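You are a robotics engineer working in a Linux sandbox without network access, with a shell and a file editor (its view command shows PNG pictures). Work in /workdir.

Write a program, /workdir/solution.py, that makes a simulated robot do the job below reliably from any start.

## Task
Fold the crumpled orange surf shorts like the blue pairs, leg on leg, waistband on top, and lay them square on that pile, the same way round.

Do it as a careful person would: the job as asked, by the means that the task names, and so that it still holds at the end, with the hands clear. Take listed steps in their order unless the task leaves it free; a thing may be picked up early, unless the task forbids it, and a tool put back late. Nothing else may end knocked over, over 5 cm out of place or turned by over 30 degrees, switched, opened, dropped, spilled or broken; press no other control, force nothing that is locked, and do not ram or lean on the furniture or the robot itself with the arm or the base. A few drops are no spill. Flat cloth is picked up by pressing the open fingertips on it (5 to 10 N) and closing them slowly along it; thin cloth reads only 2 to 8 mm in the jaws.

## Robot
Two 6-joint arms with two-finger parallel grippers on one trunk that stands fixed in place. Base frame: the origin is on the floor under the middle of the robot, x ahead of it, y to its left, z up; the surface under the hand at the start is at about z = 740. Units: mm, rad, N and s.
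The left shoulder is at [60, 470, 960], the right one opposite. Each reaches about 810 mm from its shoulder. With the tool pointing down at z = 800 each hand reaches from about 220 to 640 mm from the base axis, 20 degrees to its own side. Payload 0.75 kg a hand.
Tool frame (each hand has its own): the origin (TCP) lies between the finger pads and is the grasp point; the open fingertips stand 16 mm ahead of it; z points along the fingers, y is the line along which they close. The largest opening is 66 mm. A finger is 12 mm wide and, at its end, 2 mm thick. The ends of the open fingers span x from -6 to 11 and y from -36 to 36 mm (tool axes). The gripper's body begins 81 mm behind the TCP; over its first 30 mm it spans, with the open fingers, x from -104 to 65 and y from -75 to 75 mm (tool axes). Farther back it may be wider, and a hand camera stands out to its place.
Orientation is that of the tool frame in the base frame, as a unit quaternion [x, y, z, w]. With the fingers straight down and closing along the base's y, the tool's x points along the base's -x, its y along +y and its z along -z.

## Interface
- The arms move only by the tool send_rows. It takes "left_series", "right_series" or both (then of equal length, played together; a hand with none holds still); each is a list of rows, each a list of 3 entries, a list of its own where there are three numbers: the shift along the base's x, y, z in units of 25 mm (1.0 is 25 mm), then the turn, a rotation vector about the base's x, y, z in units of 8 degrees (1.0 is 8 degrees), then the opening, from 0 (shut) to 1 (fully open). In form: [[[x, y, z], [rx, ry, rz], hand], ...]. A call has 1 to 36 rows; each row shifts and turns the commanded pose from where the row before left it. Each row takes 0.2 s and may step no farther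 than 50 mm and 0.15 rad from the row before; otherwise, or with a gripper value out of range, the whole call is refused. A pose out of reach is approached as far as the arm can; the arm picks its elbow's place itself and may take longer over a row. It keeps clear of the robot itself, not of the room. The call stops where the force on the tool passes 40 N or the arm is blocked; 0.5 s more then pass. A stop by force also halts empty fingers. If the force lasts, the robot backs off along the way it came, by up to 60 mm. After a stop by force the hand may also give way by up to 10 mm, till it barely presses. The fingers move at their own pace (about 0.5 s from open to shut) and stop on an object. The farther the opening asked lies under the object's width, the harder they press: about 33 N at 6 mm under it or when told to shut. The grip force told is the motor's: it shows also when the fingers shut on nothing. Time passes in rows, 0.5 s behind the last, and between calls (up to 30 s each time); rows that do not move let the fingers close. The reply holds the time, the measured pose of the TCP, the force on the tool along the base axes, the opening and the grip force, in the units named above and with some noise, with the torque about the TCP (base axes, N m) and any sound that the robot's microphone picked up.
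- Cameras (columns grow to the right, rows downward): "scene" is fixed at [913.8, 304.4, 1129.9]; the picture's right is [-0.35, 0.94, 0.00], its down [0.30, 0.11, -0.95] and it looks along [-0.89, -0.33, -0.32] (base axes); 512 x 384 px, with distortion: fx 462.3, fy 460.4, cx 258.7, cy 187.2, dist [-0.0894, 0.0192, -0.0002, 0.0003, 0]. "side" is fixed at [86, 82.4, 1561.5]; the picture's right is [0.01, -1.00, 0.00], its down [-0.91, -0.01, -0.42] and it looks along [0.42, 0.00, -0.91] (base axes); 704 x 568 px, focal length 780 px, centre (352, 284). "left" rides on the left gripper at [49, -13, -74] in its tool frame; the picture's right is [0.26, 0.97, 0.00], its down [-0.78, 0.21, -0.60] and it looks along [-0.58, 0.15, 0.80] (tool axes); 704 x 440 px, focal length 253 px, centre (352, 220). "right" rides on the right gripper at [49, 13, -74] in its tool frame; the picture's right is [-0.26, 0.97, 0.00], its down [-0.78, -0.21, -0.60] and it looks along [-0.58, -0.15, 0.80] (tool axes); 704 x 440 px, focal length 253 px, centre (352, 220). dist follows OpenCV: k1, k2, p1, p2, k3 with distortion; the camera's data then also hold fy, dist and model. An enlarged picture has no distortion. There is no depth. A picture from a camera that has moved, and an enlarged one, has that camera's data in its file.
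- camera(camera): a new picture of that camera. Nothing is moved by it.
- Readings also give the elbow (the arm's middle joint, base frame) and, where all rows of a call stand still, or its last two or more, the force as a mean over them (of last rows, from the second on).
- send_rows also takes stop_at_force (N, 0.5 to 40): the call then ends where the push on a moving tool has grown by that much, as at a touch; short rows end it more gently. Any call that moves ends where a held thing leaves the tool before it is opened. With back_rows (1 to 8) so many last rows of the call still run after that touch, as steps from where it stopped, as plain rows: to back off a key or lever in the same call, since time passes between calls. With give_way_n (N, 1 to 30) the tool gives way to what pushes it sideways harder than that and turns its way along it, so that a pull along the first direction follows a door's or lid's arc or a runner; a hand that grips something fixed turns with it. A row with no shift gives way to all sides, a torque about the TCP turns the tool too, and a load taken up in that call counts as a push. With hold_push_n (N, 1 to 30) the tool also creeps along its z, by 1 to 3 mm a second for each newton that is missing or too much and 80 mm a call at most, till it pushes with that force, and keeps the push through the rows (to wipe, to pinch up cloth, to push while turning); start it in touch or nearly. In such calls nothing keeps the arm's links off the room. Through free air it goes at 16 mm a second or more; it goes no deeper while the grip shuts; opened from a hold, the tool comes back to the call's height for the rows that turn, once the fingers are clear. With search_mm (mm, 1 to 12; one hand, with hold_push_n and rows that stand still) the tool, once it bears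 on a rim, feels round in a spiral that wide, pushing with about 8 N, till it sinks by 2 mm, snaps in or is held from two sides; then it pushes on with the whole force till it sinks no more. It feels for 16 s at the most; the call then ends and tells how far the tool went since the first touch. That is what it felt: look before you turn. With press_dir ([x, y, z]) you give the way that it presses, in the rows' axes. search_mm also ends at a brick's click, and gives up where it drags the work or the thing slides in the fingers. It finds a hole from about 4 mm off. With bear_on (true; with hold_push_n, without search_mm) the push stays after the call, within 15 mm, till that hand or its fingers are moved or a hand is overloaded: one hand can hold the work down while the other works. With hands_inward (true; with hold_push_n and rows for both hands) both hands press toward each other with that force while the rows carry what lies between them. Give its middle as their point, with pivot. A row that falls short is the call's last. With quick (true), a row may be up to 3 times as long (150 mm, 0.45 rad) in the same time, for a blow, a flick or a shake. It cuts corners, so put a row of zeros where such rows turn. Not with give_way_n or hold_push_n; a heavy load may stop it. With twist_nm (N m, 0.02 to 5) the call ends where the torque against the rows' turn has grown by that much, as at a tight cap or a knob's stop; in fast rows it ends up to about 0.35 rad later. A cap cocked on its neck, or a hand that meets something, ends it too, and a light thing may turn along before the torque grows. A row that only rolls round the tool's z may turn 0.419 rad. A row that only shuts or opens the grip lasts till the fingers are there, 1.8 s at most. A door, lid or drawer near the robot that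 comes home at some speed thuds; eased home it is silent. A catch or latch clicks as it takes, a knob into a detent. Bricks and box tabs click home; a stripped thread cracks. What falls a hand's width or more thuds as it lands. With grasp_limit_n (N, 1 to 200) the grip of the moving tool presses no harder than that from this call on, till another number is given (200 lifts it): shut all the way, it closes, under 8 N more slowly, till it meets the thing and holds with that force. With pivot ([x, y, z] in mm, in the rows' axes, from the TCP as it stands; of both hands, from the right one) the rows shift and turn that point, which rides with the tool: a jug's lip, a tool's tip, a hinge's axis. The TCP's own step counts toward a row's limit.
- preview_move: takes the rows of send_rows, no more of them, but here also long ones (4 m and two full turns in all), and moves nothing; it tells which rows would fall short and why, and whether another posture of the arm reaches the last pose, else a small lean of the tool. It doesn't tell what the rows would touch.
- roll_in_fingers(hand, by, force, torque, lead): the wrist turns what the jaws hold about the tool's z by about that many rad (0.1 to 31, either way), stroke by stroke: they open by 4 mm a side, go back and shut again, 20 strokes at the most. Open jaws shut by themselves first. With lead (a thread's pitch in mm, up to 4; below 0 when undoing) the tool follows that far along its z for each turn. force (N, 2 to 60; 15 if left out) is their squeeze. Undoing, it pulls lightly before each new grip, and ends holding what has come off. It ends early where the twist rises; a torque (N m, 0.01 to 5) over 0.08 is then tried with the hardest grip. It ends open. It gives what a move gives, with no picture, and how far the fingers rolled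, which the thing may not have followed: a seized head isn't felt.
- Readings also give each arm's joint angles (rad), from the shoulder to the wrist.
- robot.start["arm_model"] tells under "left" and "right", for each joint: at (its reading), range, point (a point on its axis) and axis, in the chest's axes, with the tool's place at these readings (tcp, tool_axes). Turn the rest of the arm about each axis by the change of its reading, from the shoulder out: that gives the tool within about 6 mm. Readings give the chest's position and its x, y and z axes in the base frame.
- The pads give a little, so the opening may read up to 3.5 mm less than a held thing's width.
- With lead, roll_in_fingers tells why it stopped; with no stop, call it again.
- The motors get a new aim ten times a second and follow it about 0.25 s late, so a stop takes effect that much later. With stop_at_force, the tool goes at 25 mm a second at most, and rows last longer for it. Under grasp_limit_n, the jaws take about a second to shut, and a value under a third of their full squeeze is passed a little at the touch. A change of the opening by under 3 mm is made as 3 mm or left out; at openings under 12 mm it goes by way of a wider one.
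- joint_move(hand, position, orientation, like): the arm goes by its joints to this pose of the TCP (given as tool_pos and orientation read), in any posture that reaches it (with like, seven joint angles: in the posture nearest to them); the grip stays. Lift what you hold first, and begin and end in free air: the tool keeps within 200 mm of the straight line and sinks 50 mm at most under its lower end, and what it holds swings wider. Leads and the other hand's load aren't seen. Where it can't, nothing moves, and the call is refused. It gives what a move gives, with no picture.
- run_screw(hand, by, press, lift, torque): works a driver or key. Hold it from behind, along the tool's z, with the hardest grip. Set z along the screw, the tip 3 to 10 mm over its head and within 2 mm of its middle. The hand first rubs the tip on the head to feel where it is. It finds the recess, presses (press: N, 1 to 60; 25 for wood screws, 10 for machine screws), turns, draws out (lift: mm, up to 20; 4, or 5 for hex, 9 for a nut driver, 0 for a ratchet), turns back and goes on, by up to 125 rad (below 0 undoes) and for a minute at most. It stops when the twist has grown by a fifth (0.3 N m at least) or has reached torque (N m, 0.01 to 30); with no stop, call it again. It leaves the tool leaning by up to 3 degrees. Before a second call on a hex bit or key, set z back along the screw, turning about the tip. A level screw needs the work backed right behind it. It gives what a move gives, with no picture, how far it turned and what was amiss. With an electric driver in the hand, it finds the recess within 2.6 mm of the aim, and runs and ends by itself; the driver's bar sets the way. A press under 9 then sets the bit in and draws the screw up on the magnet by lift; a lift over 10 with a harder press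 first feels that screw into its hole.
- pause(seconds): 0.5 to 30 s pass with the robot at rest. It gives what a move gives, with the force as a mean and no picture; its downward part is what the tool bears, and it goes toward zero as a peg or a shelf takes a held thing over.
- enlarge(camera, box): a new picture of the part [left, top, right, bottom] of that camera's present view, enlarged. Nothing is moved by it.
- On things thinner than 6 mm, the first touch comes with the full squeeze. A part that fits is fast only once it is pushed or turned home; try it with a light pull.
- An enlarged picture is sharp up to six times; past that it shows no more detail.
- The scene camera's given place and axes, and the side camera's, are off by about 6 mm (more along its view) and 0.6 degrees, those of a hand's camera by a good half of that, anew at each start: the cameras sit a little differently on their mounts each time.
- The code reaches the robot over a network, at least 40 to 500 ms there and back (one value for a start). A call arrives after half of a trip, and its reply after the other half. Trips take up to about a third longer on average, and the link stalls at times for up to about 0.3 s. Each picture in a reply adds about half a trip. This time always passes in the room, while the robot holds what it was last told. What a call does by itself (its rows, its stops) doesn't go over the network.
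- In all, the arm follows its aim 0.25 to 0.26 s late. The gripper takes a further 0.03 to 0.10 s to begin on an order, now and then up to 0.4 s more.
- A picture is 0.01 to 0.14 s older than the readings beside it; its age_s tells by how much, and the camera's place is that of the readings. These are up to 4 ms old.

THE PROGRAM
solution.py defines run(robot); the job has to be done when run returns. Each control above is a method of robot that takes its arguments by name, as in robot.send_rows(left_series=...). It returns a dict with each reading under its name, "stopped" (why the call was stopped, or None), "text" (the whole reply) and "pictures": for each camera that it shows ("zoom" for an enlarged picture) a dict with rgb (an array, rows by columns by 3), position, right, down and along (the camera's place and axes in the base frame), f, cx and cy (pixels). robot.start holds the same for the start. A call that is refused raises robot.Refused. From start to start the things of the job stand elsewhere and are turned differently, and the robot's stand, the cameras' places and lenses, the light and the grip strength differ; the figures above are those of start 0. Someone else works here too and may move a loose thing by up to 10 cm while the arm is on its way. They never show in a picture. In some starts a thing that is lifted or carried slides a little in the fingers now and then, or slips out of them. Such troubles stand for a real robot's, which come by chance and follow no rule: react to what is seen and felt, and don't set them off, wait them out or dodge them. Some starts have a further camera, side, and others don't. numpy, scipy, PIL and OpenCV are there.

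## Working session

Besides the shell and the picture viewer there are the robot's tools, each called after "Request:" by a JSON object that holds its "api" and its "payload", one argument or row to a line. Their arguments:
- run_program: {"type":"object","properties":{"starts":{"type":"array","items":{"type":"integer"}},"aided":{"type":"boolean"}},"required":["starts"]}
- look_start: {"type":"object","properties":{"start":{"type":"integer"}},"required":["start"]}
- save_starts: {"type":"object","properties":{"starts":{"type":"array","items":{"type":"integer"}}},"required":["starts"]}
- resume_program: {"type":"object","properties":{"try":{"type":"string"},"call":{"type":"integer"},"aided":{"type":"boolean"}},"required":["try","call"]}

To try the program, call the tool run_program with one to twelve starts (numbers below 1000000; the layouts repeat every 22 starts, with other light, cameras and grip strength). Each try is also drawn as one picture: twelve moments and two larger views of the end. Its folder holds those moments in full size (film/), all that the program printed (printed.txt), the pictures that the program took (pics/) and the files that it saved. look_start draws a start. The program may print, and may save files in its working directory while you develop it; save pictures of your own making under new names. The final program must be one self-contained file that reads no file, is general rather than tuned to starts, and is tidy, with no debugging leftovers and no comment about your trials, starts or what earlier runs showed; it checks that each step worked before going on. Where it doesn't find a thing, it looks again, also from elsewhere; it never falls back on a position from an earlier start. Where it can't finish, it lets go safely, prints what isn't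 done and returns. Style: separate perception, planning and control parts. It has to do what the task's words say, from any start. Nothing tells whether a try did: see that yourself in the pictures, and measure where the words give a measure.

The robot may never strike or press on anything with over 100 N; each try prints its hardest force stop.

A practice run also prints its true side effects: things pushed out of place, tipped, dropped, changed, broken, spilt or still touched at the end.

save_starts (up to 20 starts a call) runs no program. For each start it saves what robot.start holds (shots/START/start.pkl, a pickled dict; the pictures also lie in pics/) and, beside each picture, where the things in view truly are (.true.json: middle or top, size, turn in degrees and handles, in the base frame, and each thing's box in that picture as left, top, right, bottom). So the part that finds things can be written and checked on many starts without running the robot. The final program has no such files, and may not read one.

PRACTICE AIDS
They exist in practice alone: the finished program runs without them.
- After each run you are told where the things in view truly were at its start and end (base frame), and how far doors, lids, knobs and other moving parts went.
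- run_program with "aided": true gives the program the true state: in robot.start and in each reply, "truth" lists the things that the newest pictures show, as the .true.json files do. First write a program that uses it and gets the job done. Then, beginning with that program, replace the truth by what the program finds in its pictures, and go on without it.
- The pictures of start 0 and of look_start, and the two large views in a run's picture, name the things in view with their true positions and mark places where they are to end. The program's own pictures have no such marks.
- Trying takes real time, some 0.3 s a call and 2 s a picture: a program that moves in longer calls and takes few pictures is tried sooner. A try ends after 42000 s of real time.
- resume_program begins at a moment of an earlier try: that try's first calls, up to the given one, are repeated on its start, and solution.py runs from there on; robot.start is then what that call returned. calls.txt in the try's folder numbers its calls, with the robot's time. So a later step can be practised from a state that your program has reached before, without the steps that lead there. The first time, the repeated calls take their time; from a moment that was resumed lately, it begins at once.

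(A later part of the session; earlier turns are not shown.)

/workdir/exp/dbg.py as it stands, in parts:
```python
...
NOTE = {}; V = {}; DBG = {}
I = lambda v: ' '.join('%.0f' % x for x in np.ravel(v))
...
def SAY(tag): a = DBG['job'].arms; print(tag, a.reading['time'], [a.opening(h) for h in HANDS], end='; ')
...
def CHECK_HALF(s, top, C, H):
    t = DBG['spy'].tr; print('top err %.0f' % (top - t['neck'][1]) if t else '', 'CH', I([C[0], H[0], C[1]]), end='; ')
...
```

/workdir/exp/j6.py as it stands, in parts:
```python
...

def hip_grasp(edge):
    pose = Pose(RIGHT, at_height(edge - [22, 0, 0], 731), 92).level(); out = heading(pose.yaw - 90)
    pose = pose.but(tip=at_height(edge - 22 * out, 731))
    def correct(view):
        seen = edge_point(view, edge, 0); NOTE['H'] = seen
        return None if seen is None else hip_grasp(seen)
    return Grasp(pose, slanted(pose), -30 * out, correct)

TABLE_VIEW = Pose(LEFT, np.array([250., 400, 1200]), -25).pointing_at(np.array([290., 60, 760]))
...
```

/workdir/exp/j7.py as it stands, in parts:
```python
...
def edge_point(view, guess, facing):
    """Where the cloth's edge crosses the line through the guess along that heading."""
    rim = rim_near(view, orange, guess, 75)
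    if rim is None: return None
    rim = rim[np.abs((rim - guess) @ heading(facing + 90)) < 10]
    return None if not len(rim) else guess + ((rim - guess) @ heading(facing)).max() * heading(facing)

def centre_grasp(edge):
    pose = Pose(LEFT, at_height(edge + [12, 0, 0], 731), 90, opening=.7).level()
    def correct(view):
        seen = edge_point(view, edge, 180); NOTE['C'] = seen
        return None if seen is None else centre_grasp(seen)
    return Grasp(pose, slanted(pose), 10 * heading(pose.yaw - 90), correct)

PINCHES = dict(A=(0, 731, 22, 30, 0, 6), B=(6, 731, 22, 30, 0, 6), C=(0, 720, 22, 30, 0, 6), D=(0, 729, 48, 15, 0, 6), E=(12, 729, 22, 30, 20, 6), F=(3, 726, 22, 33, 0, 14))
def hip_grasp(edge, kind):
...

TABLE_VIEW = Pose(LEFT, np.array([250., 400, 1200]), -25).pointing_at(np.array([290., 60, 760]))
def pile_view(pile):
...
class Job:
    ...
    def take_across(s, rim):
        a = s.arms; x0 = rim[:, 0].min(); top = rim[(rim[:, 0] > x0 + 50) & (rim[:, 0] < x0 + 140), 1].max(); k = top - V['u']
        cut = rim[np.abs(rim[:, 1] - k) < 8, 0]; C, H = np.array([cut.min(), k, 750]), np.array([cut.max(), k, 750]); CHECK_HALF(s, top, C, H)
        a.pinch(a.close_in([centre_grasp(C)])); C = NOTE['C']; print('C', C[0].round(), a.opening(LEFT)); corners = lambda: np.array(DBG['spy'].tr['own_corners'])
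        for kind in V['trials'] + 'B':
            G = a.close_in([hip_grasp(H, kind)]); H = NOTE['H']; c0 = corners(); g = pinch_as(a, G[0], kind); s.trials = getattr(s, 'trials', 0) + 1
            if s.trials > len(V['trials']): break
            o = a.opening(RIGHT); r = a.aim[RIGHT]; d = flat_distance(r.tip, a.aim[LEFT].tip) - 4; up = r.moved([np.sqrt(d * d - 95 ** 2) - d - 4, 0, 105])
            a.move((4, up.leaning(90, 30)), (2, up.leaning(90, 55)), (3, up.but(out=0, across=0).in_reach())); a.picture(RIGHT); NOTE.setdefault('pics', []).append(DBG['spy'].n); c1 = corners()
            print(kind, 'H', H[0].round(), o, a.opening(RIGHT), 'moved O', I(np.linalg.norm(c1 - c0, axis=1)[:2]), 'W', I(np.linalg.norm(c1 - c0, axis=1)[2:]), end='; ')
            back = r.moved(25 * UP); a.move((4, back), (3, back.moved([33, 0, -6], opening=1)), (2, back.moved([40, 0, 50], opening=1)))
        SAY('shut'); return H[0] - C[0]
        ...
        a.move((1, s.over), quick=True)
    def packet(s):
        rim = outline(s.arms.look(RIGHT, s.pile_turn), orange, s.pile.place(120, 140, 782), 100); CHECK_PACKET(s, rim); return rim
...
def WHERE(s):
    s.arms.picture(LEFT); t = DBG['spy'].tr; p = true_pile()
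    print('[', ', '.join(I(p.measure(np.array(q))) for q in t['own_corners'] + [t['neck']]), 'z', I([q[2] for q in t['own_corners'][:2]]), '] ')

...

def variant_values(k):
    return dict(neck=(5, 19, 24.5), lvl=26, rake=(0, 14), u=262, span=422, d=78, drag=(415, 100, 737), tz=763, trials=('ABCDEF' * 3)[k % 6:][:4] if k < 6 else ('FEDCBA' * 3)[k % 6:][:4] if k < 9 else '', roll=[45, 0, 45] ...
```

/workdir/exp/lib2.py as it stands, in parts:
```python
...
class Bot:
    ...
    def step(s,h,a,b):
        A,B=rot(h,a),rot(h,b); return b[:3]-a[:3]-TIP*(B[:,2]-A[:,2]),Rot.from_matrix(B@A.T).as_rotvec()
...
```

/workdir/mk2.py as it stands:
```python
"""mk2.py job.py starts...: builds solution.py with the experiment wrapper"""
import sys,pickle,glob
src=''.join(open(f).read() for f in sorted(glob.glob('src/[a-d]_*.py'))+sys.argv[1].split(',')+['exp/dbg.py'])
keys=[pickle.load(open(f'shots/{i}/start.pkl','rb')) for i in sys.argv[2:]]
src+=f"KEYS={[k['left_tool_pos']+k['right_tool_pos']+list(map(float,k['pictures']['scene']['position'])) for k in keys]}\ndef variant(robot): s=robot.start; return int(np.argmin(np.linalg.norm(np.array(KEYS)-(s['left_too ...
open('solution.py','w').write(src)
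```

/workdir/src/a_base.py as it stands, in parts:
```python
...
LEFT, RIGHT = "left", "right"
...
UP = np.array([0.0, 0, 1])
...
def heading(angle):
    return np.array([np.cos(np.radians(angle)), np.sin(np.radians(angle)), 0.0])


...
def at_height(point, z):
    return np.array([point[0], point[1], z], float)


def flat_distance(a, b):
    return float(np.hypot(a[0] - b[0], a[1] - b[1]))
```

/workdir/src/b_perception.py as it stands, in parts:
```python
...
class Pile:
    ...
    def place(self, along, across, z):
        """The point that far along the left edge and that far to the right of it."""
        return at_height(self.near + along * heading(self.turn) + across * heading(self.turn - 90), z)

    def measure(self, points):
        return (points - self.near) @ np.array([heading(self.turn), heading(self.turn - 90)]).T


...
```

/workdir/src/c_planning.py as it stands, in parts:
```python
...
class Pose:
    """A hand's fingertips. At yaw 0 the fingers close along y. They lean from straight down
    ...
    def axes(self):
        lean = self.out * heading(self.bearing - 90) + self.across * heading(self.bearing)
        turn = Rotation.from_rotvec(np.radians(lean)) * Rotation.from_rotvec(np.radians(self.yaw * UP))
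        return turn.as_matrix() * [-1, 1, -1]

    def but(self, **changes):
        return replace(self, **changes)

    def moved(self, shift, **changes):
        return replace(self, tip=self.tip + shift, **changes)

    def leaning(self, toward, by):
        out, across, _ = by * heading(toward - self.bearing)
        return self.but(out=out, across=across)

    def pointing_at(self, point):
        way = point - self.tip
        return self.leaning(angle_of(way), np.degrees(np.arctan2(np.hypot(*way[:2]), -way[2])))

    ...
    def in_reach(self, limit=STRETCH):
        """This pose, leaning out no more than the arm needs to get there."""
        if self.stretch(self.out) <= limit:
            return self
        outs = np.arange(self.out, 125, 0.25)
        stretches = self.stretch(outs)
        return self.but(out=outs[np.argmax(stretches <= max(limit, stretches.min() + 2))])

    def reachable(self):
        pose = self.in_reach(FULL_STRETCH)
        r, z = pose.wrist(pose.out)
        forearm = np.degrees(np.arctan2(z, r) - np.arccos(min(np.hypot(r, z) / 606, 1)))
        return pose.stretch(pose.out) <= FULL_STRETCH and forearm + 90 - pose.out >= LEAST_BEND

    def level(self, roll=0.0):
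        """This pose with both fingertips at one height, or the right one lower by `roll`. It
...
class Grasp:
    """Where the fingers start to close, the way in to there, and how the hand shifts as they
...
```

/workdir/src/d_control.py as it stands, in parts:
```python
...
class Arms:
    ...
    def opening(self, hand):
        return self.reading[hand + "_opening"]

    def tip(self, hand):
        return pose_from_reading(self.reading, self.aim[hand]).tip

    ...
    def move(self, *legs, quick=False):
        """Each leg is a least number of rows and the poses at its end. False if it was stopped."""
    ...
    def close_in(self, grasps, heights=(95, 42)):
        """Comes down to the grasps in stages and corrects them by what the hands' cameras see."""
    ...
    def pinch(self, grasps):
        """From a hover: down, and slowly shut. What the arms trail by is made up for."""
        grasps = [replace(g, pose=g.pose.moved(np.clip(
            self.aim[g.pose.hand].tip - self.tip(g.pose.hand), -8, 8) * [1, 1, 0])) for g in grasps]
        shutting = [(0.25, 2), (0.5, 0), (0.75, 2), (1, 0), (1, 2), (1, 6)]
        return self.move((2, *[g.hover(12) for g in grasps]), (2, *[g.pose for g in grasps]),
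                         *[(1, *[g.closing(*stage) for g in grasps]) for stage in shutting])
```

View /workdir/tmp/m1.png

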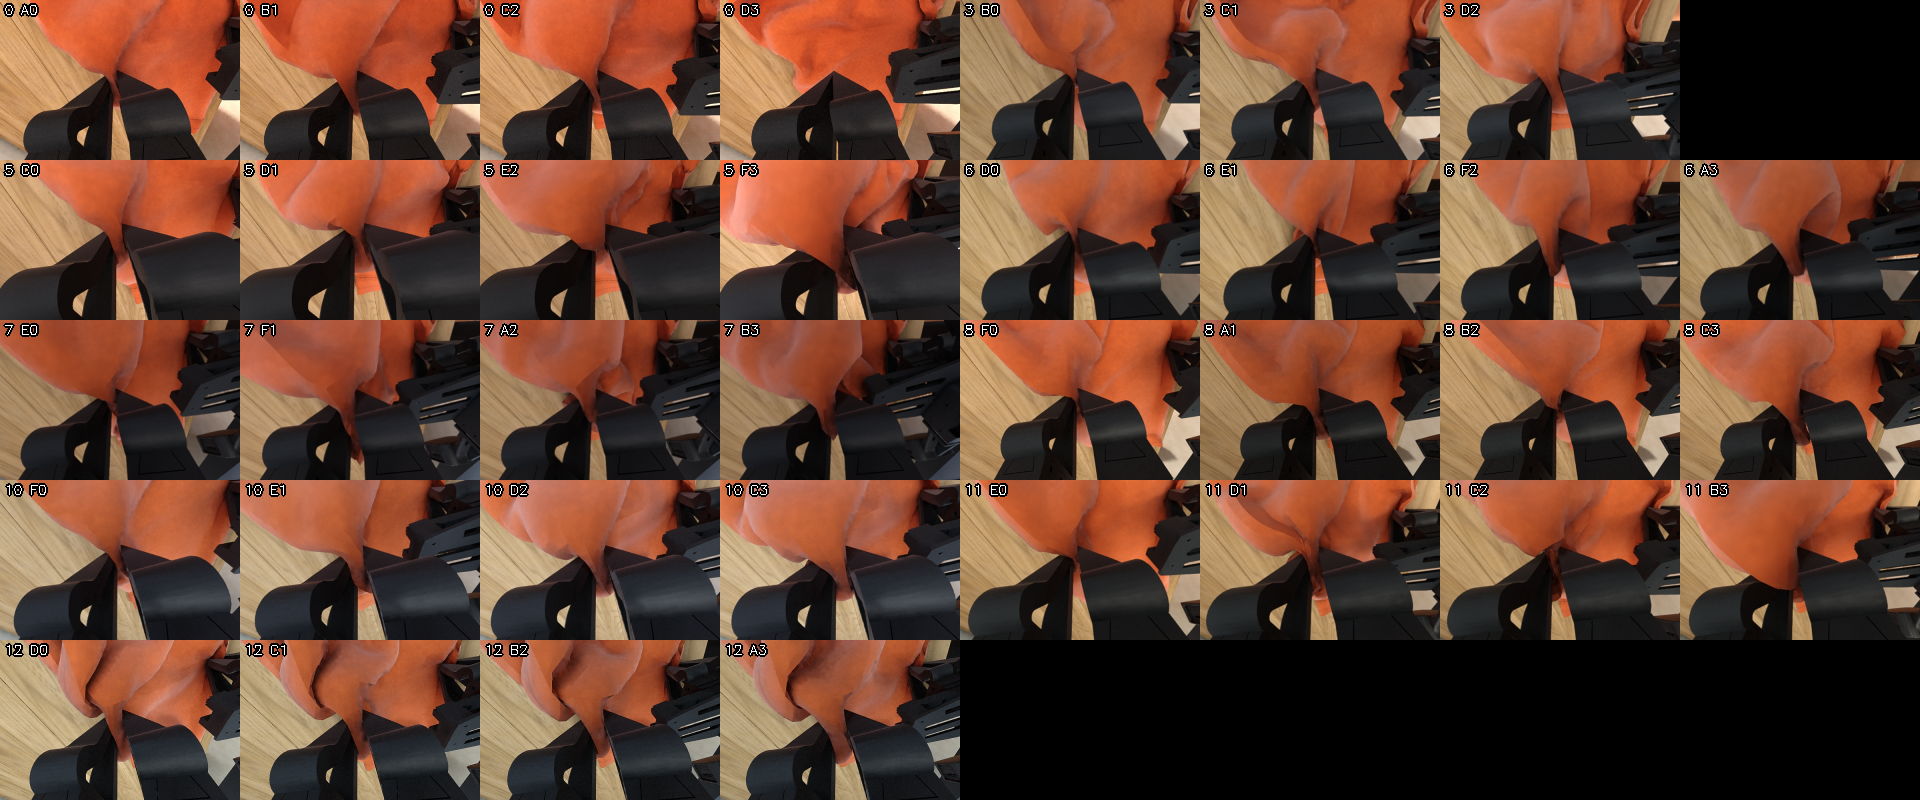

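View /workdir/tmp/a2.png

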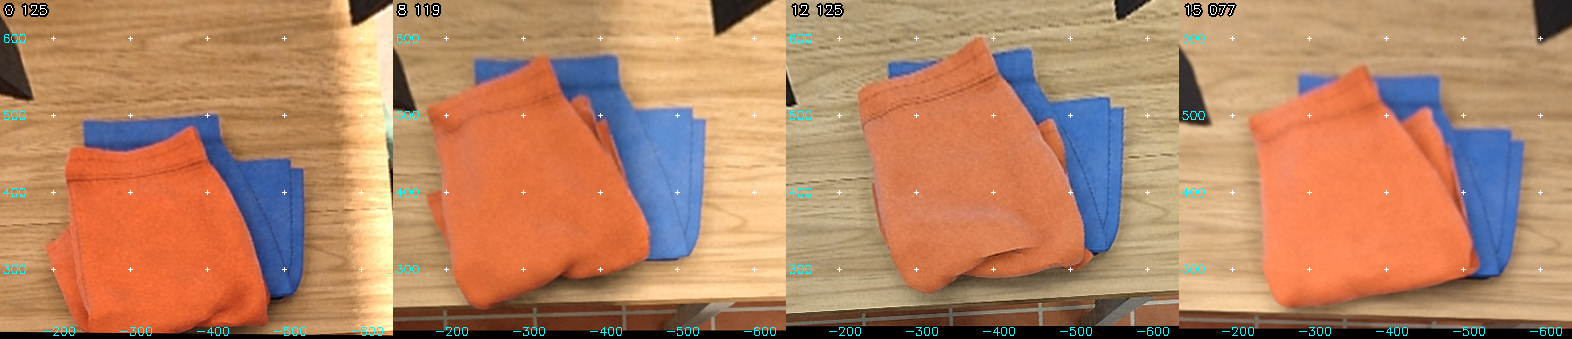

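```bash
cd /workdir && python - <<'E'
s=open('exp/j7.py').read()
i=s.index("PINCHES = dict("); j=s.index("TABLE_VIEW =")
s=s[:i]+'''def hip_grasp(edge):
    pose = Pose(RIGHT, at_height(edge - [V['inset'], 0, 0], V['press']), 0).level()
    def correct(view):
        seen = edge_point(view, edge, 0); NOTE['H'] = seen
        return None if seen is None else hip_grasp(seen)
    return Grasp(pose, pose.axes[:, 2] - 0.3 * UP, correct=correct)

'''+s[j:]
i=s.index("        cut = rim[np.abs(rim[:, 1] - k) < 8, 0]"); j=s.index("    def packet(s):")
s=s[:i]+'''        cut = lambda y: rim[np.abs(rim[:, 1] - y) < 8, 0]; C, H = np.array([cut(k).min(), k, 750]), np.array([cut(k - V['du']).max(), k - V['du'], 750]); CHECK_HALF(s, top, C, H)
        G = a.close_in([centre_grasp(C), hip_grasp(H)]); print('CH', NOTE['C'][0].round(), NOTE['H'][0].round(), 'lean', I([G[1].pose.yaw, G[1].pose.out, G[1].pose.across]), end='; ')
        a.pinch(G); print('F', I(a.reading['right_force']), end=' '); SAY('shut')
        if a.opening(RIGHT) < 5:
            g = replace(G[1], pose=G[1].pose.moved([-8, 0, -5])); r = a.aim[RIGHT]; a.move((2, r.moved(18 * UP)), (3, r.moved(30 * UP, opening=1))); a.pinch([g]); SAY('again')
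        return flat_distance(a.aim[LEFT].tip, a.aim[RIGHT].tip)
    def lay(s, d):
        a = s.arms; d -= V['slack']; l, r = a.aim[LEFT], a.aim[RIGHT]; P = s.pile; x = P.near[0] + 45; t = P.turn
        def hands(c, alpha, low=0):
            while not Pose(LEFT, c, 0).reachable(): c = c + [0, 2, 0]
            return Pose(LEFT, c, alpha, opening=0), Pose(RIGHT, c + d * heading(alpha - 90) + (25 - low) * heading(alpha) - low * UP, alpha - 90, opening=0).leaning(alpha, 25 - low)
        at = lambda y, z, alpha=90, low=25: hands(np.array([x, y, z]), alpha, low)
        a.move((5, *hands(at_height(l.tip + [10, 30, 0], 870), 90, 25)), (5, *at(45, 995)), (2, *at(55, 985))); SAY('hang'); WHERE(s)
        z = V['hz']; y1 = P.near[1]; al = V['free']
        a.move((2, *at(35, 960)), (6, *at(-100, 895, 90, 20)), (3, *at((y1 - 100) / 2, z + 30, 85, 10)), (4, *hands(P.place(62, -22, z + 10), t + 72)), (4, *hands(P.place(62, -5, z - 10), t + al))); SAY('down')
        l, r = a.aim[LEFT].but(out=0), a.aim[RIGHT]; print('c', I(P.measure(a.tip(LEFT))), 'h', I(P.measure(a.tip(RIGHT))), end='; ')
        a.move((2, l.moved([0, 3, 0], opening=.35)), (2, l.moved([-25, 40, 25], opening=.35)), (2, l.moved([-45, 125, 90], opening=.35)))
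        a.move((1, Pose(LEFT, P.place(0, -230, 1130), -25).pointing_at(P.place(60, 60, 770))), quick=True); WHERE(s)
        here = P.measure(r.tip); alpha = al + 5
        for n, goal in enumerate([(here[0] - 15, 190), (here[0] - 60, V['wide']), (110, (V['wide'] + 245) / 2), (35, 245)]):
            goal = np.array(goal, float); legs = []; count = int(np.linalg.norm(goal - here) / 22) + 1; step = (goal - here) / count
            for _ in range(count):
                here = here + step; alpha -= np.degrees(np.linalg.norm(step) / 150 * np.sin(np.radians(alpha + 45) - np.arctan2(step[1], -step[0])))
                legs.append((1, Pose(RIGHT, P.place(*here, V['tz']), t + alpha - 90, opening=0).leaning(t + alpha, np.clip(here[0] / 4, 10, 35)).in_reach()))
            a.move(*legs)
            if n: print('a%.0f' % alpha, I(P.measure(a.tip(RIGHT))), a.opening(RIGHT), end=' '); WHERE(s)
        h = a.aim[RIGHT].but(tip=P.place(30, 245, 792))
        a.move((2, h), (2, h.moved([-6, 0, 2], opening=.45)), (3, h.moved([-12, 0, 70], opening=.45)))
        a.move((1, s.over), quick=True)
'''+s[j:]
i=s.index("def variant_values(k):")
s=s[:i]+'''def variant_values(k):
    return dict(neck=(5, 19, 24.5), lvl=26, rake=(0, 14), u=262, span=422, drag=(415, 100, 737), inset=[22, 34][k % 2], du=[0, 22][k // 2 % 2], press=[728, 722, 725][k // 4], slack=6, hz=830, tz=[800, 815][(k + k // 2) % 2], free=55, wide=[235, 255, 275][k % 3])
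'''
open('exp/j8.py','w').write(s)
p=open('src/d_control.py').read()
p=p.replace("shutting = [(0.25, 2), (0.5, 0), (0.75, 2), (1, 0), (1, 2), (1, 6)]","shutting = [(min(1, i / 6), 2 * (i % 2)) for i in range(1, 10)] + [(1, 5)]")
open('src/d_control.py','w').write(p)
E
python mk2.py exp/j8.py 0 3 5 6 7 8 10 11 12 15 17 18 && python dry4.py 0 3 5 6 7 8 10 11 12 15 17 18 2>&1 | grep -E "PLAN|Error|==|line" | cut -c1-200; python dry4.py 17 | cut -c1-400
```

```text
== start 0
  PLAN 36 right reach 301 q4 [ 82.  98. 103.  58.] q5 6.0 21.0 q6 -22.0 33.0
== start 3
  PLAN 36 right reach 294 q4 [79. 93. 85. 13.] q5 7.0 18.0 q6 -74.0 23.0
== start 5
  PLAN 36 right reach 333 q4 [65. 74. 85. 75. 34.] q5 9.0 27.0 q6 -47.0 19.0
== start 6
  PLAN 36 right reach 301 q4 [82. 96. 97. 60.] q5 7.0 21.0 q6 -18.0 32.0
== start 7
  PLAN 36 right reach 318 q4 [ 75.  87. 103. 101.  54.] q5 5.0 23.0 q6 -28.0 35.0
== start 8
  PLAN 36 right reach 311 q4 [69. 80. 77. 44.] q5 10.0 26.0 q6 -32.0 20.0
== start 10
  PLAN 36 right reach 320 q4 [70. 79. 91. 79. 30.] q5 8.0 23.0 q6 -52.0 22.0
== start 11
  PLAN 36 right reach 309 q4 [78. 92. 95. 58.] q5 7.0 23.0 q6 -20.0 30.0
== start 12
  PLAN 36 right reach 316 q4 [74. 89. 97. 84. 58.] q5 7.0 25.0 q6 -21.0 29.0
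== start 15
  PLAN 36 right reach 302 q4 [74. 85. 77. 41.] q5 10.0 22.0 q6 -37.0 20.0
== start 17
  PLAN 36 right reach 297 q4 [ 83. 109.  25. -39. -35.] q5 -1.0 13.0 q6 -135.0 29.0
== start 18
  PLAN 36 right reach 313 q4 [74. 87. 89. 61.] q5 9.0 26.0 q6 -15.0 29.0

== start 17
variant 10; pile err 1 1 , -0 -4 cam 2; | d 19 (0 0 1) 5 shut 38.2 [5, 5]; held 45.9 [5, 5]; dO 0 dW 0; top err 2 CH 295 564 -87; CH 293.0 559.0 lean 0 5 -4; F -0 -1 0 shut 58.6 [5, 5]; hang 61.7 [5, 5]; [ -292 -159, -292 -159, -292 -159, -292 -159, 30 -326 z 0 0 ] 
down 66.5 [5, 5]; c 62 -5 h 254 99; [ 183 297, 183 297, 263 168, 263 168, 266 -17 z 782 782 ] 
a33 194 255 5 [ 183 297, 183 297, 263 168, 263 168, 266 -17 z 782 782 ] 

  PLAN 36 right reach 297 q4 [ 83. 109.  25. -39. -35.] q5 -1.0 13.0 q6 -135.0 29.0
a3 110 250 5 [ 183 297, 183 297, 263 168, 263 168, 266 -17 z 782 782 ] 
a-17 35 245 5 [ 183 297, 183 297, 263 168, 263 168, 266 -17 z 782 782 ] 

seen -19 269 -19 300 | O0 183 297, O1 183 297, W2 263 168, W3 263 168, N 266 -17 top 825 t 83.0; cpu 1.1
```

```bash
cd /workdir && ls && wc -l src/*.py exp/j8.py exp/dbg.py && cat exp/j8.py
```

```text
dry.py
dry2.py
dry3.py
dry4.py
endv.py
exp
lastside.py
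lg.py
lg2.py
mk.py
mk2.py
mont.py
pics
pk.py
pm.py
rs.py
runs
seq.py
shots
solution.py
src
start0
tmp
tools.py
   53 src/a_base.py
  241 src/b_perception.py
  151 src/c_planning.py
  137 src/d_control.py
  172 exp/j8.py
   57 exp/dbg.py
  811 total

def offset(point, turn, ahead, left, z):
    return at_height(point + ahead * heading(turn) + left * heading(turn + 90), z)

def spatula(point, turn, lean, opening):
    """The left hand with its lower fingertip at the point."""
    up = np.cos(np.radians(lean)) * heading(turn - 90) + np.sin(np.radians(lean)) * UP
    return Pose(LEFT, point + 33 * opening * up, turn, opening=opening).leaning(turn - 90, lean)

def waist_tip(view, guess, turn):
    seen = WAIST_TIP.close_up(view, guess, turn); rim = rim_near(view, orange, seen, 70); side = heading(turn + 90)
    return seen + (12 - (seen - farthest(rim, turn + 90)) @ side) * side

def hems_grasp(tip, turn):
    pose = Pose(RIGHT, offset(tip, turn, 25, 2, 733), turn + 15)
    rake = np.zeros(3)
    lv = pose.level()
    if np.hypot(lv.out, lv.across) <= V['lvl'] and abs(lv.yaw - pose.yaw) < 1: pose = lv
    else:
        pose = pose.moved(heading(turn + 105) * V['rake'][0]).in_reach()
        slope = abs(pose.axes[2, 1]); rake = heading(turn + 105) * V['rake'][1] * min(1, slope / .3) - 31 * slope * UP
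        pose = pose.but(out=pose.moved(rake).in_reach().out).moved((33 * slope + 1) * UP)
    def correct(view):
        seen = HEM_TIPS.close_up(view, tip, turn); NOTE['hems'] = seen
        return None if seen is None else hems_grasp(seen, turn)
    return Grasp(pose, slanted(pose), rake, correct)

def edge_point(view, guess, facing):
    """Where the cloth's edge crosses the line through the guess along that heading."""
    rim = rim_near(view, orange, guess, 75)
    if rim is None: return None
    rim = rim[np.abs((rim - guess) @ heading(facing + 90)) < 10]
    return None if not len(rim) else guess + ((rim - guess) @ heading(facing)).max() * heading(facing)

def centre_grasp(edge):
    pose = Pose(LEFT, at_height(edge + [12, 0, 0], 731), 90, opening=.7).level()
    def correct(view):
        seen = edge_point(view, edge, 180); NOTE['C'] = seen
        return None if seen is None else centre_grasp(seen)
    return Grasp(pose, slanted(pose), 10 * heading(pose.yaw - 90), correct)

def hip_grasp(edge):
    pose = Pose(RIGHT, at_height(edge - [V['inset'], 0, 0], V['press']), 0).level()
    def correct(view):
        seen = edge_point(view, edge, 0); NOTE['H'] = seen
        return None if seen is None else hip_grasp(seen)
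    return Grasp(pose, pose.axes[:, 2] - 0.3 * UP, correct=correct)

TABLE_VIEW = Pose(LEFT, np.array([250., 400, 1200]), -25).pointing_at(np.array([290., 60, 760]))
def pile_view(pile):
    return Pose(RIGHT, pile.place(-95, 158, 1200), 15).pointing_at(pile.place(25, 118, 760))

class Job:
    def __init__(s, robot): s.arms = Arms(robot); s.robot = robot
    def survey(s):
        a = s.arms; guess = Pile(np.array([295., -220, 764]), np.array([573., -220, 770]))
        a.move((1, TABLE_VIEW, pile_view(guess)), quick=True)
        pics = {h: a.picture(h) for h in HANDS}
        for h in HANDS: a.mount[h] = mount_shift(h, [pics[h], s.robot.start['pictures'][h]])
        s.first = pics[LEFT]; s.view = View(pics[LEFT], a.mount[LEFT]); s.heap = find_heap(s.view, np.array([450., 110, 0]))
        pile = find_pile(View(pics[RIGHT], a.mount[RIGHT]), guess.place(139, 158, 0)); found = []
        for mark, g in ((PILE_NEAR, pile.near), (PILE_FAR, pile.far)):
            found.append(a.home_in(RIGHT, mark, a.home_in(RIGHT, mark, g, 0), 0, 55))
        s.pile = Pile(*found); a.table_edge = s.pile.near[0] - 60; s.over = pile_view(s.pile); a.move((1, s.over), quick=True); v = a.look(RIGHT); pile = find_pile(v, s.pile.place(139, 158, 0))
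        s.pile_turn = v.turn_onto([pile.near, pile.far], found); CHECK_PILE(s, pile)
    def draw_nearer(s):
        a = s.arms; h = s.heap; found = [a.home_in(LEFT, HEM_TIPS, h.hems, h.turn)]; print('' if found[0] is not None else 'NO HEMS', end=''); found.append(a.home_in(LEFT, WAIST_TIP, h.waist + found[0] - h.hems, h.turn))
        s.table_turn = s.view.turn_onto([h.hems, h.waist], found); s.view = View(s.first, a.mount[LEFT], s.table_turn, a.table_edge); h = s.heap = Heap(found[1], found[0]); s.turn0 = s.table_turn
        if flat_distance(h.hems, SHOULDER[RIGHT]) < 622: return
        x = np.clip(h.hems[0], 300, 325); goal = np.array([x, -470 + np.sqrt(560 ** 2 - (x - 60) ** 2), h.hems[2]]); shift = goal - h.hems
        px, py, z = V['drag']; p = Pose(LEFT, offset(h.hems, h.turn, px - 283, py - 86, z), 90).level(); q = p.moved(shift).level(); n = int(np.linalg.norm(shift) / 20) + 1
        t0 = DBG['spy'].tr; a.move((1, p.moved(130 * UP)), quick=True)
        a.move((2, p.moved(50 * UP)), (4, p), (n, q), (1, q.moved(4 * UP)), (3, q.moved(90 * UP))); a.move((1, TABLE_VIEW), quick=True)
        s.view = a.look(LEFT, s.table_turn); s.heap = find_heap(s.view, offset(goal, h.turn, 160, 40, 0)); TRUTH('side' if 'side' in s.robot.start['pictures'] else 'scene')
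        t1 = DBG['spy'].tr; inv0, a0 = heap_frame(t0); inv1, a1 = heap_frame(t1); pts = lambda t: t['own_corners'] + [t['neck']]
        print('drag', I(shift[:2]), 'moved', I((np.array(t1['neck']) - t0['neck'])[:2]), 'turn %.0f' % (a1 - a0), 'warp', ', '.join(I(inv1(q) - inv0(p)) for p, q in zip(pts(t0), pts(t1))), end='; '); DBG['t0'] = t1
    def take_waist(s, w, turn):
        a = s.arms; dx, depth, h = V['neck']; tip = offset(w, turn, 3, -19, 773)
        at = lambda d, z, op=1: spatula(offset(tip, turn, dx, -d, z), turn, 55, op)
        a.move((1, at(-45, 835)), quick=True); a.move((3, at(-32, 782))); view = a.look(LEFT)
        first = tip; tip = find_band_corner(view, tip, turn, 35)
        z0 = a.feel_table(at(-32, 757)); pass
        tip = find_band_corner(view, at_height(tip, z0 + BAND_HEIGHT), turn, 25); z = z0 + h; t0 = a.reading['time']
        lag = a.creep([at(-30, z - 14), at(-24, z - 7), at(-18, z - 3), at(-12, z)])
        second = tip; tip = find_band_corner(a.look(LEFT), tip, turn, 15); pass
        lag = a.creep([at(-6, z)], lag); pass
        for d in (depth, depth + 9):
            a.move((2, at(d / 2, z).moved(lag)), (2, at(d, z + 1).moved(lag))); got = (a.tip(LEFT) - at(d, z).tip); a.picture(LEFT)
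            a.move((2, at(d, z + 7, .4).moved(lag)), (2, at(d, z + 13, 0).moved(lag)), (1, at(d, z + 14, 0).moved(lag))); print('| d', d, '(' + I(got) + ')', a.opening(LEFT), end=' ')
            if a.opening(LEFT) > 3.2 or d > depth: break
            z -= 4; a.move((2, at(d, z + 2).moved(lag)), (3, at(-8, z - 2).moved(lag)))
    def leg_on_leg(s):
        s.draw_nearer()
        a = s.arms; h = s.heap
        w = a.home_in(LEFT, WAIST_TIP, h.waist, h.turn); NOTE['waist'] = w
        G = a.close_in([hems_grasp(h.hems, h.turn)]); h = Heap(w, NOTE['hems']); CHECK_HEAP(s, [0] + G)
        s.take_waist(w, h.turn)
        a.pinch(G); SAY('shut')
        x0 = s.pile.near[0] + 25; yr = max(-105, s.pile.near[1] + 70) - 178; l, r = a.aim[LEFT], a.aim[RIGHT]; over = 25 * (yr < s.pile.near[1] + 30); y = yr + V['span'] / 2
        def at(x, z, yaw, lean, span=V['span']):
            p, q = both_hands(np.array([x0 + x, y, z]), 90, span, Pose(LEFT, UP, yaw), Pose(RIGHT, UP, 85)); return p.leaning(-90, lean), q.moved(over * UP)
        a.move((4, l.moved(90 * UP), r.moved(110 * UP)), (1, *at(250, 1150, -90, 45, 400)), (3, *at(385, 1085, -90, 45)), (3, *at(350, 1000, -90, 45)), (8, *at(85, 815, -70, 45)), (4, *at(0, 760, -45, 45))); SAY('held')
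        l, r = a.aim[LEFT], a.aim[RIGHT]
        a.move((1, l.moved(4 * UP, opening=.35), r.moved(2 * UP, opening=.6)), (2, l.moved([0, 25, 15], opening=.35), r.moved(8 * UP, opening=.6)), (2, l.moved([0, 60, 80], opening=.35), r.moved(90 * UP, opening=.6)))
        a.move((1, TABLE_VIEW, Pose(RIGHT, np.array([330., -330, 980]), 60)), quick=True)
        return outline(a.look(LEFT, s.table_turn), orange, np.array([x0 + 100, y, 752]), 150)
    def take_across(s, rim):
        a = s.arms; x0 = rim[:, 0].min(); top = rim[(rim[:, 0] > x0 + 50) & (rim[:, 0] < x0 + 140), 1].max(); k = top - V['u']
        cut = lambda y: rim[np.abs(rim[:, 1] - y) < 8, 0]; C, H = np.array([cut(k).min(), k, 750]), np.array([cut(k - V['du']).max(), k - V['du'], 750]); CHECK_HALF(s, top, C, H)
        G = a.close_in([centre_grasp(C), hip_grasp(H)]); print('CH', NOTE['C'][0].round(), NOTE['H'][0].round(), 'lean', I([G[1].pose.yaw, G[1].pose.out, G[1].pose.across]), end='; ')
        a.pinch(G); print('F', I(a.reading['right_force']), end=' '); SAY('shut')
        if a.opening(RIGHT) < 5:
            g = replace(G[1], pose=G[1].pose.moved([-8, 0, -5])); r = a.aim[RIGHT]; a.move((2, r.moved(18 * UP)), (3, r.moved(30 * UP, opening=1))); a.pinch([g]); SAY('again')
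        return flat_distance(a.aim[LEFT].tip, a.aim[RIGHT].tip)
    def lay(s, d):
        a = s.arms; d -= V['slack']; l, r = a.aim[LEFT], a.aim[RIGHT]; P = s.pile; x = P.near[0] + 45; t = P.turn
        def hands(c, alpha, low=0):
            while not Pose(LEFT, c, 0).reachable(): c = c + [0, 2, 0]
            return Pose(LEFT, c, alpha, opening=0), Pose(RIGHT, c + d * heading(alpha - 90) + (25 - low) * heading(alpha) - low * UP, alpha - 90, opening=0).leaning(alpha, 25 - low)
        at = lambda y, z, alpha=90, low=25: hands(np.array([x, y, z]), alpha, low)
        a.move((5, *hands(at_height(l.tip + [10, 30, 0], 870), 90, 25)), (5, *at(45, 995)), (2, *at(55, 985))); SAY('hang'); WHERE(s)
        z = V['hz']; y1 = P.near[1]; al = V['free']
        a.move((2, *at(35, 960)), (6, *at(-100, 895, 90, 20)), (3, *at((y1 - 100) / 2, z + 30, 85, 10)), (4, *hands(P.place(62, -22, z + 10), t + 72)), (4, *hands(P.place(62, -5, z - 10), t + al))); SAY('down')
        l, r = a.aim[LEFT].but(out=0), a.aim[RIGHT]; print('c', I(P.measure(a.tip(LEFT))), 'h', I(P.measure(a.tip(RIGHT))), end='; ')
        a.move((2, l.moved([0, 3, 0], opening=.35)), (2, l.moved([-25, 40, 25], opening=.35)), (2, l.moved([-45, 125, 90], opening=.35)))
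        a.move((1, Pose(LEFT, P.place(0, -230, 1130), -25).pointing_at(P.place(60, 60, 770))), quick=True); WHERE(s)
        here = P.measure(r.tip); alpha = al + 5
        for n, goal in enumerate([(here[0] - 15, 190), (here[0] - 60, V['wide']), (110, (V['wide'] + 245) / 2), (35, 245)]):
            goal = np.array(goal, float); legs = []; count = int(np.linalg.norm(goal - here) / 22) + 1; step = (goal - here) / count
            for _ in range(count):
                here = here + step; alpha -= np.degrees(np.linalg.norm(step) / 150 * np.sin(np.radians(alpha + 45) - np.arctan2(step[1], -step[0])))
                legs.append((1, Pose(RIGHT, P.place(*here, V['tz']), t + alpha - 90, opening=0).leaning(t + alpha, np.clip(here[0] / 4, 10, 35)).in_reach()))
            a.move(*legs)
            if n: print('a%.0f' % alpha, I(P.measure(a.tip(RIGHT))), a.opening(RIGHT), end=' '); WHERE(s)
        h = a.aim[RIGHT].but(tip=P.place(30, 245, 792))
        a.move((2, h), (2, h.moved([-6, 0, 2], opening=.45)), (3, h.moved([-12, 0, 70], opening=.45)))
        a.move((1, s.over), quick=True)
    def packet(s):
        rim = outline(s.arms.look(RIGHT, s.pile_turn), orange, s.pile.place(120, 140, 782), 100); CHECK_PACKET(s, rim); return rim
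    def tug(s, name, guess, facing, goal, swing=0):
        a = s.arms
        def grasp(p):
            n = heading(facing); pose = Pose(RIGHT, at_height(p - 14 * n, V['tz']), facing + 90, opening=.7).level()
            def correct(view):
                if name == 'O': rim = rim_near(view, orange, at_height(guess, 783), 45); seen = None if rim is None else farthest(rim, facing)
                else: seen = edge_point(view, at_height(p, 783), facing)
                NOTE['tug'] = seen; return None if seen is None else grasp(seen)
            return Grasp(pose, slanted(pose), -12 * n, correct)
        G = a.close_in([grasp(guess)])
        if G is None: print('no', name, end='; '); return
        a.pinch(G); print('\n ', name, I(s.pile.measure(NOTE['tug'])), 'grip', a.opening(RIGHT), end=' '); p = a.aim[RIGHT]
        q = p.but(tip=at_height(goal - 24 * heading(facing + swing), 783), yaw=p.yaw + swing); n = int(flat_distance(p.tip, q.tip) / 15) + 2
        a.move((2, p.but(tip=at_height(p.tip, 800))), (n, q.moved(17 * UP)), (2, q)); print(a.opening(RIGHT), end=' ')
        a.move((2, q.moved(5 * heading(facing + swing), opening=.45)), (2, q.moved(25 * heading(facing + swing) + 50 * UP, opening=.45))); a.move((1, s.over), quick=True); s.packet()
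    def correct(s):
        T = lambda: [np.array(q) for q in DBG['spy'].tr['own_corners'] + [DBG['spy'].tr['neck']]]; P = s.pile; t = P.turn
        o = max(T()[:2], key=lambda q: q @ heading(-55)); s.tug('O', o, t - 55, P.place(195, 305, 0))
        for name, share, across in V['tugs']:
            c = T(); w = (c[2] + c[3]) / 2; n = c[4]; skew = wrap(angle_of(n - w) - 90 - t)
            s.tug(name, n + share * (w - n), t + skew, P.place(276, across, 0), -skew)

def WHERE(s):
    s.arms.picture(LEFT); t = DBG['spy'].tr; p = true_pile()
    print('[', ', '.join(I(p.measure(np.array(q))) for q in t['own_corners'] + [t['neck']]), 'z', I([q[2] for q in t['own_corners'][:2]]), '] ')

def run(robot):
    job = Job(SPY(robot)); DEBUG(job); job.survey(); rim = job.leg_on_leg()
    if not GOOD_HALF(): return
    job.lay(job.take_across(rim)); job.packet()

def variant_values(k):
    return dict(neck=(5, 19, 24.5), lvl=26, rake=(0, 14), u=262, span=422, drag=(415, 100, 737), inset=[22, 34][k % 2], du=[0, 22][k // 2 % 2], press=[728, 722, 725][k // 4], slack=6, hz=830, tz=[800, 815][(k + k // 2) % 2], free=55, wide=[235, 255, 275][k % 3])
```

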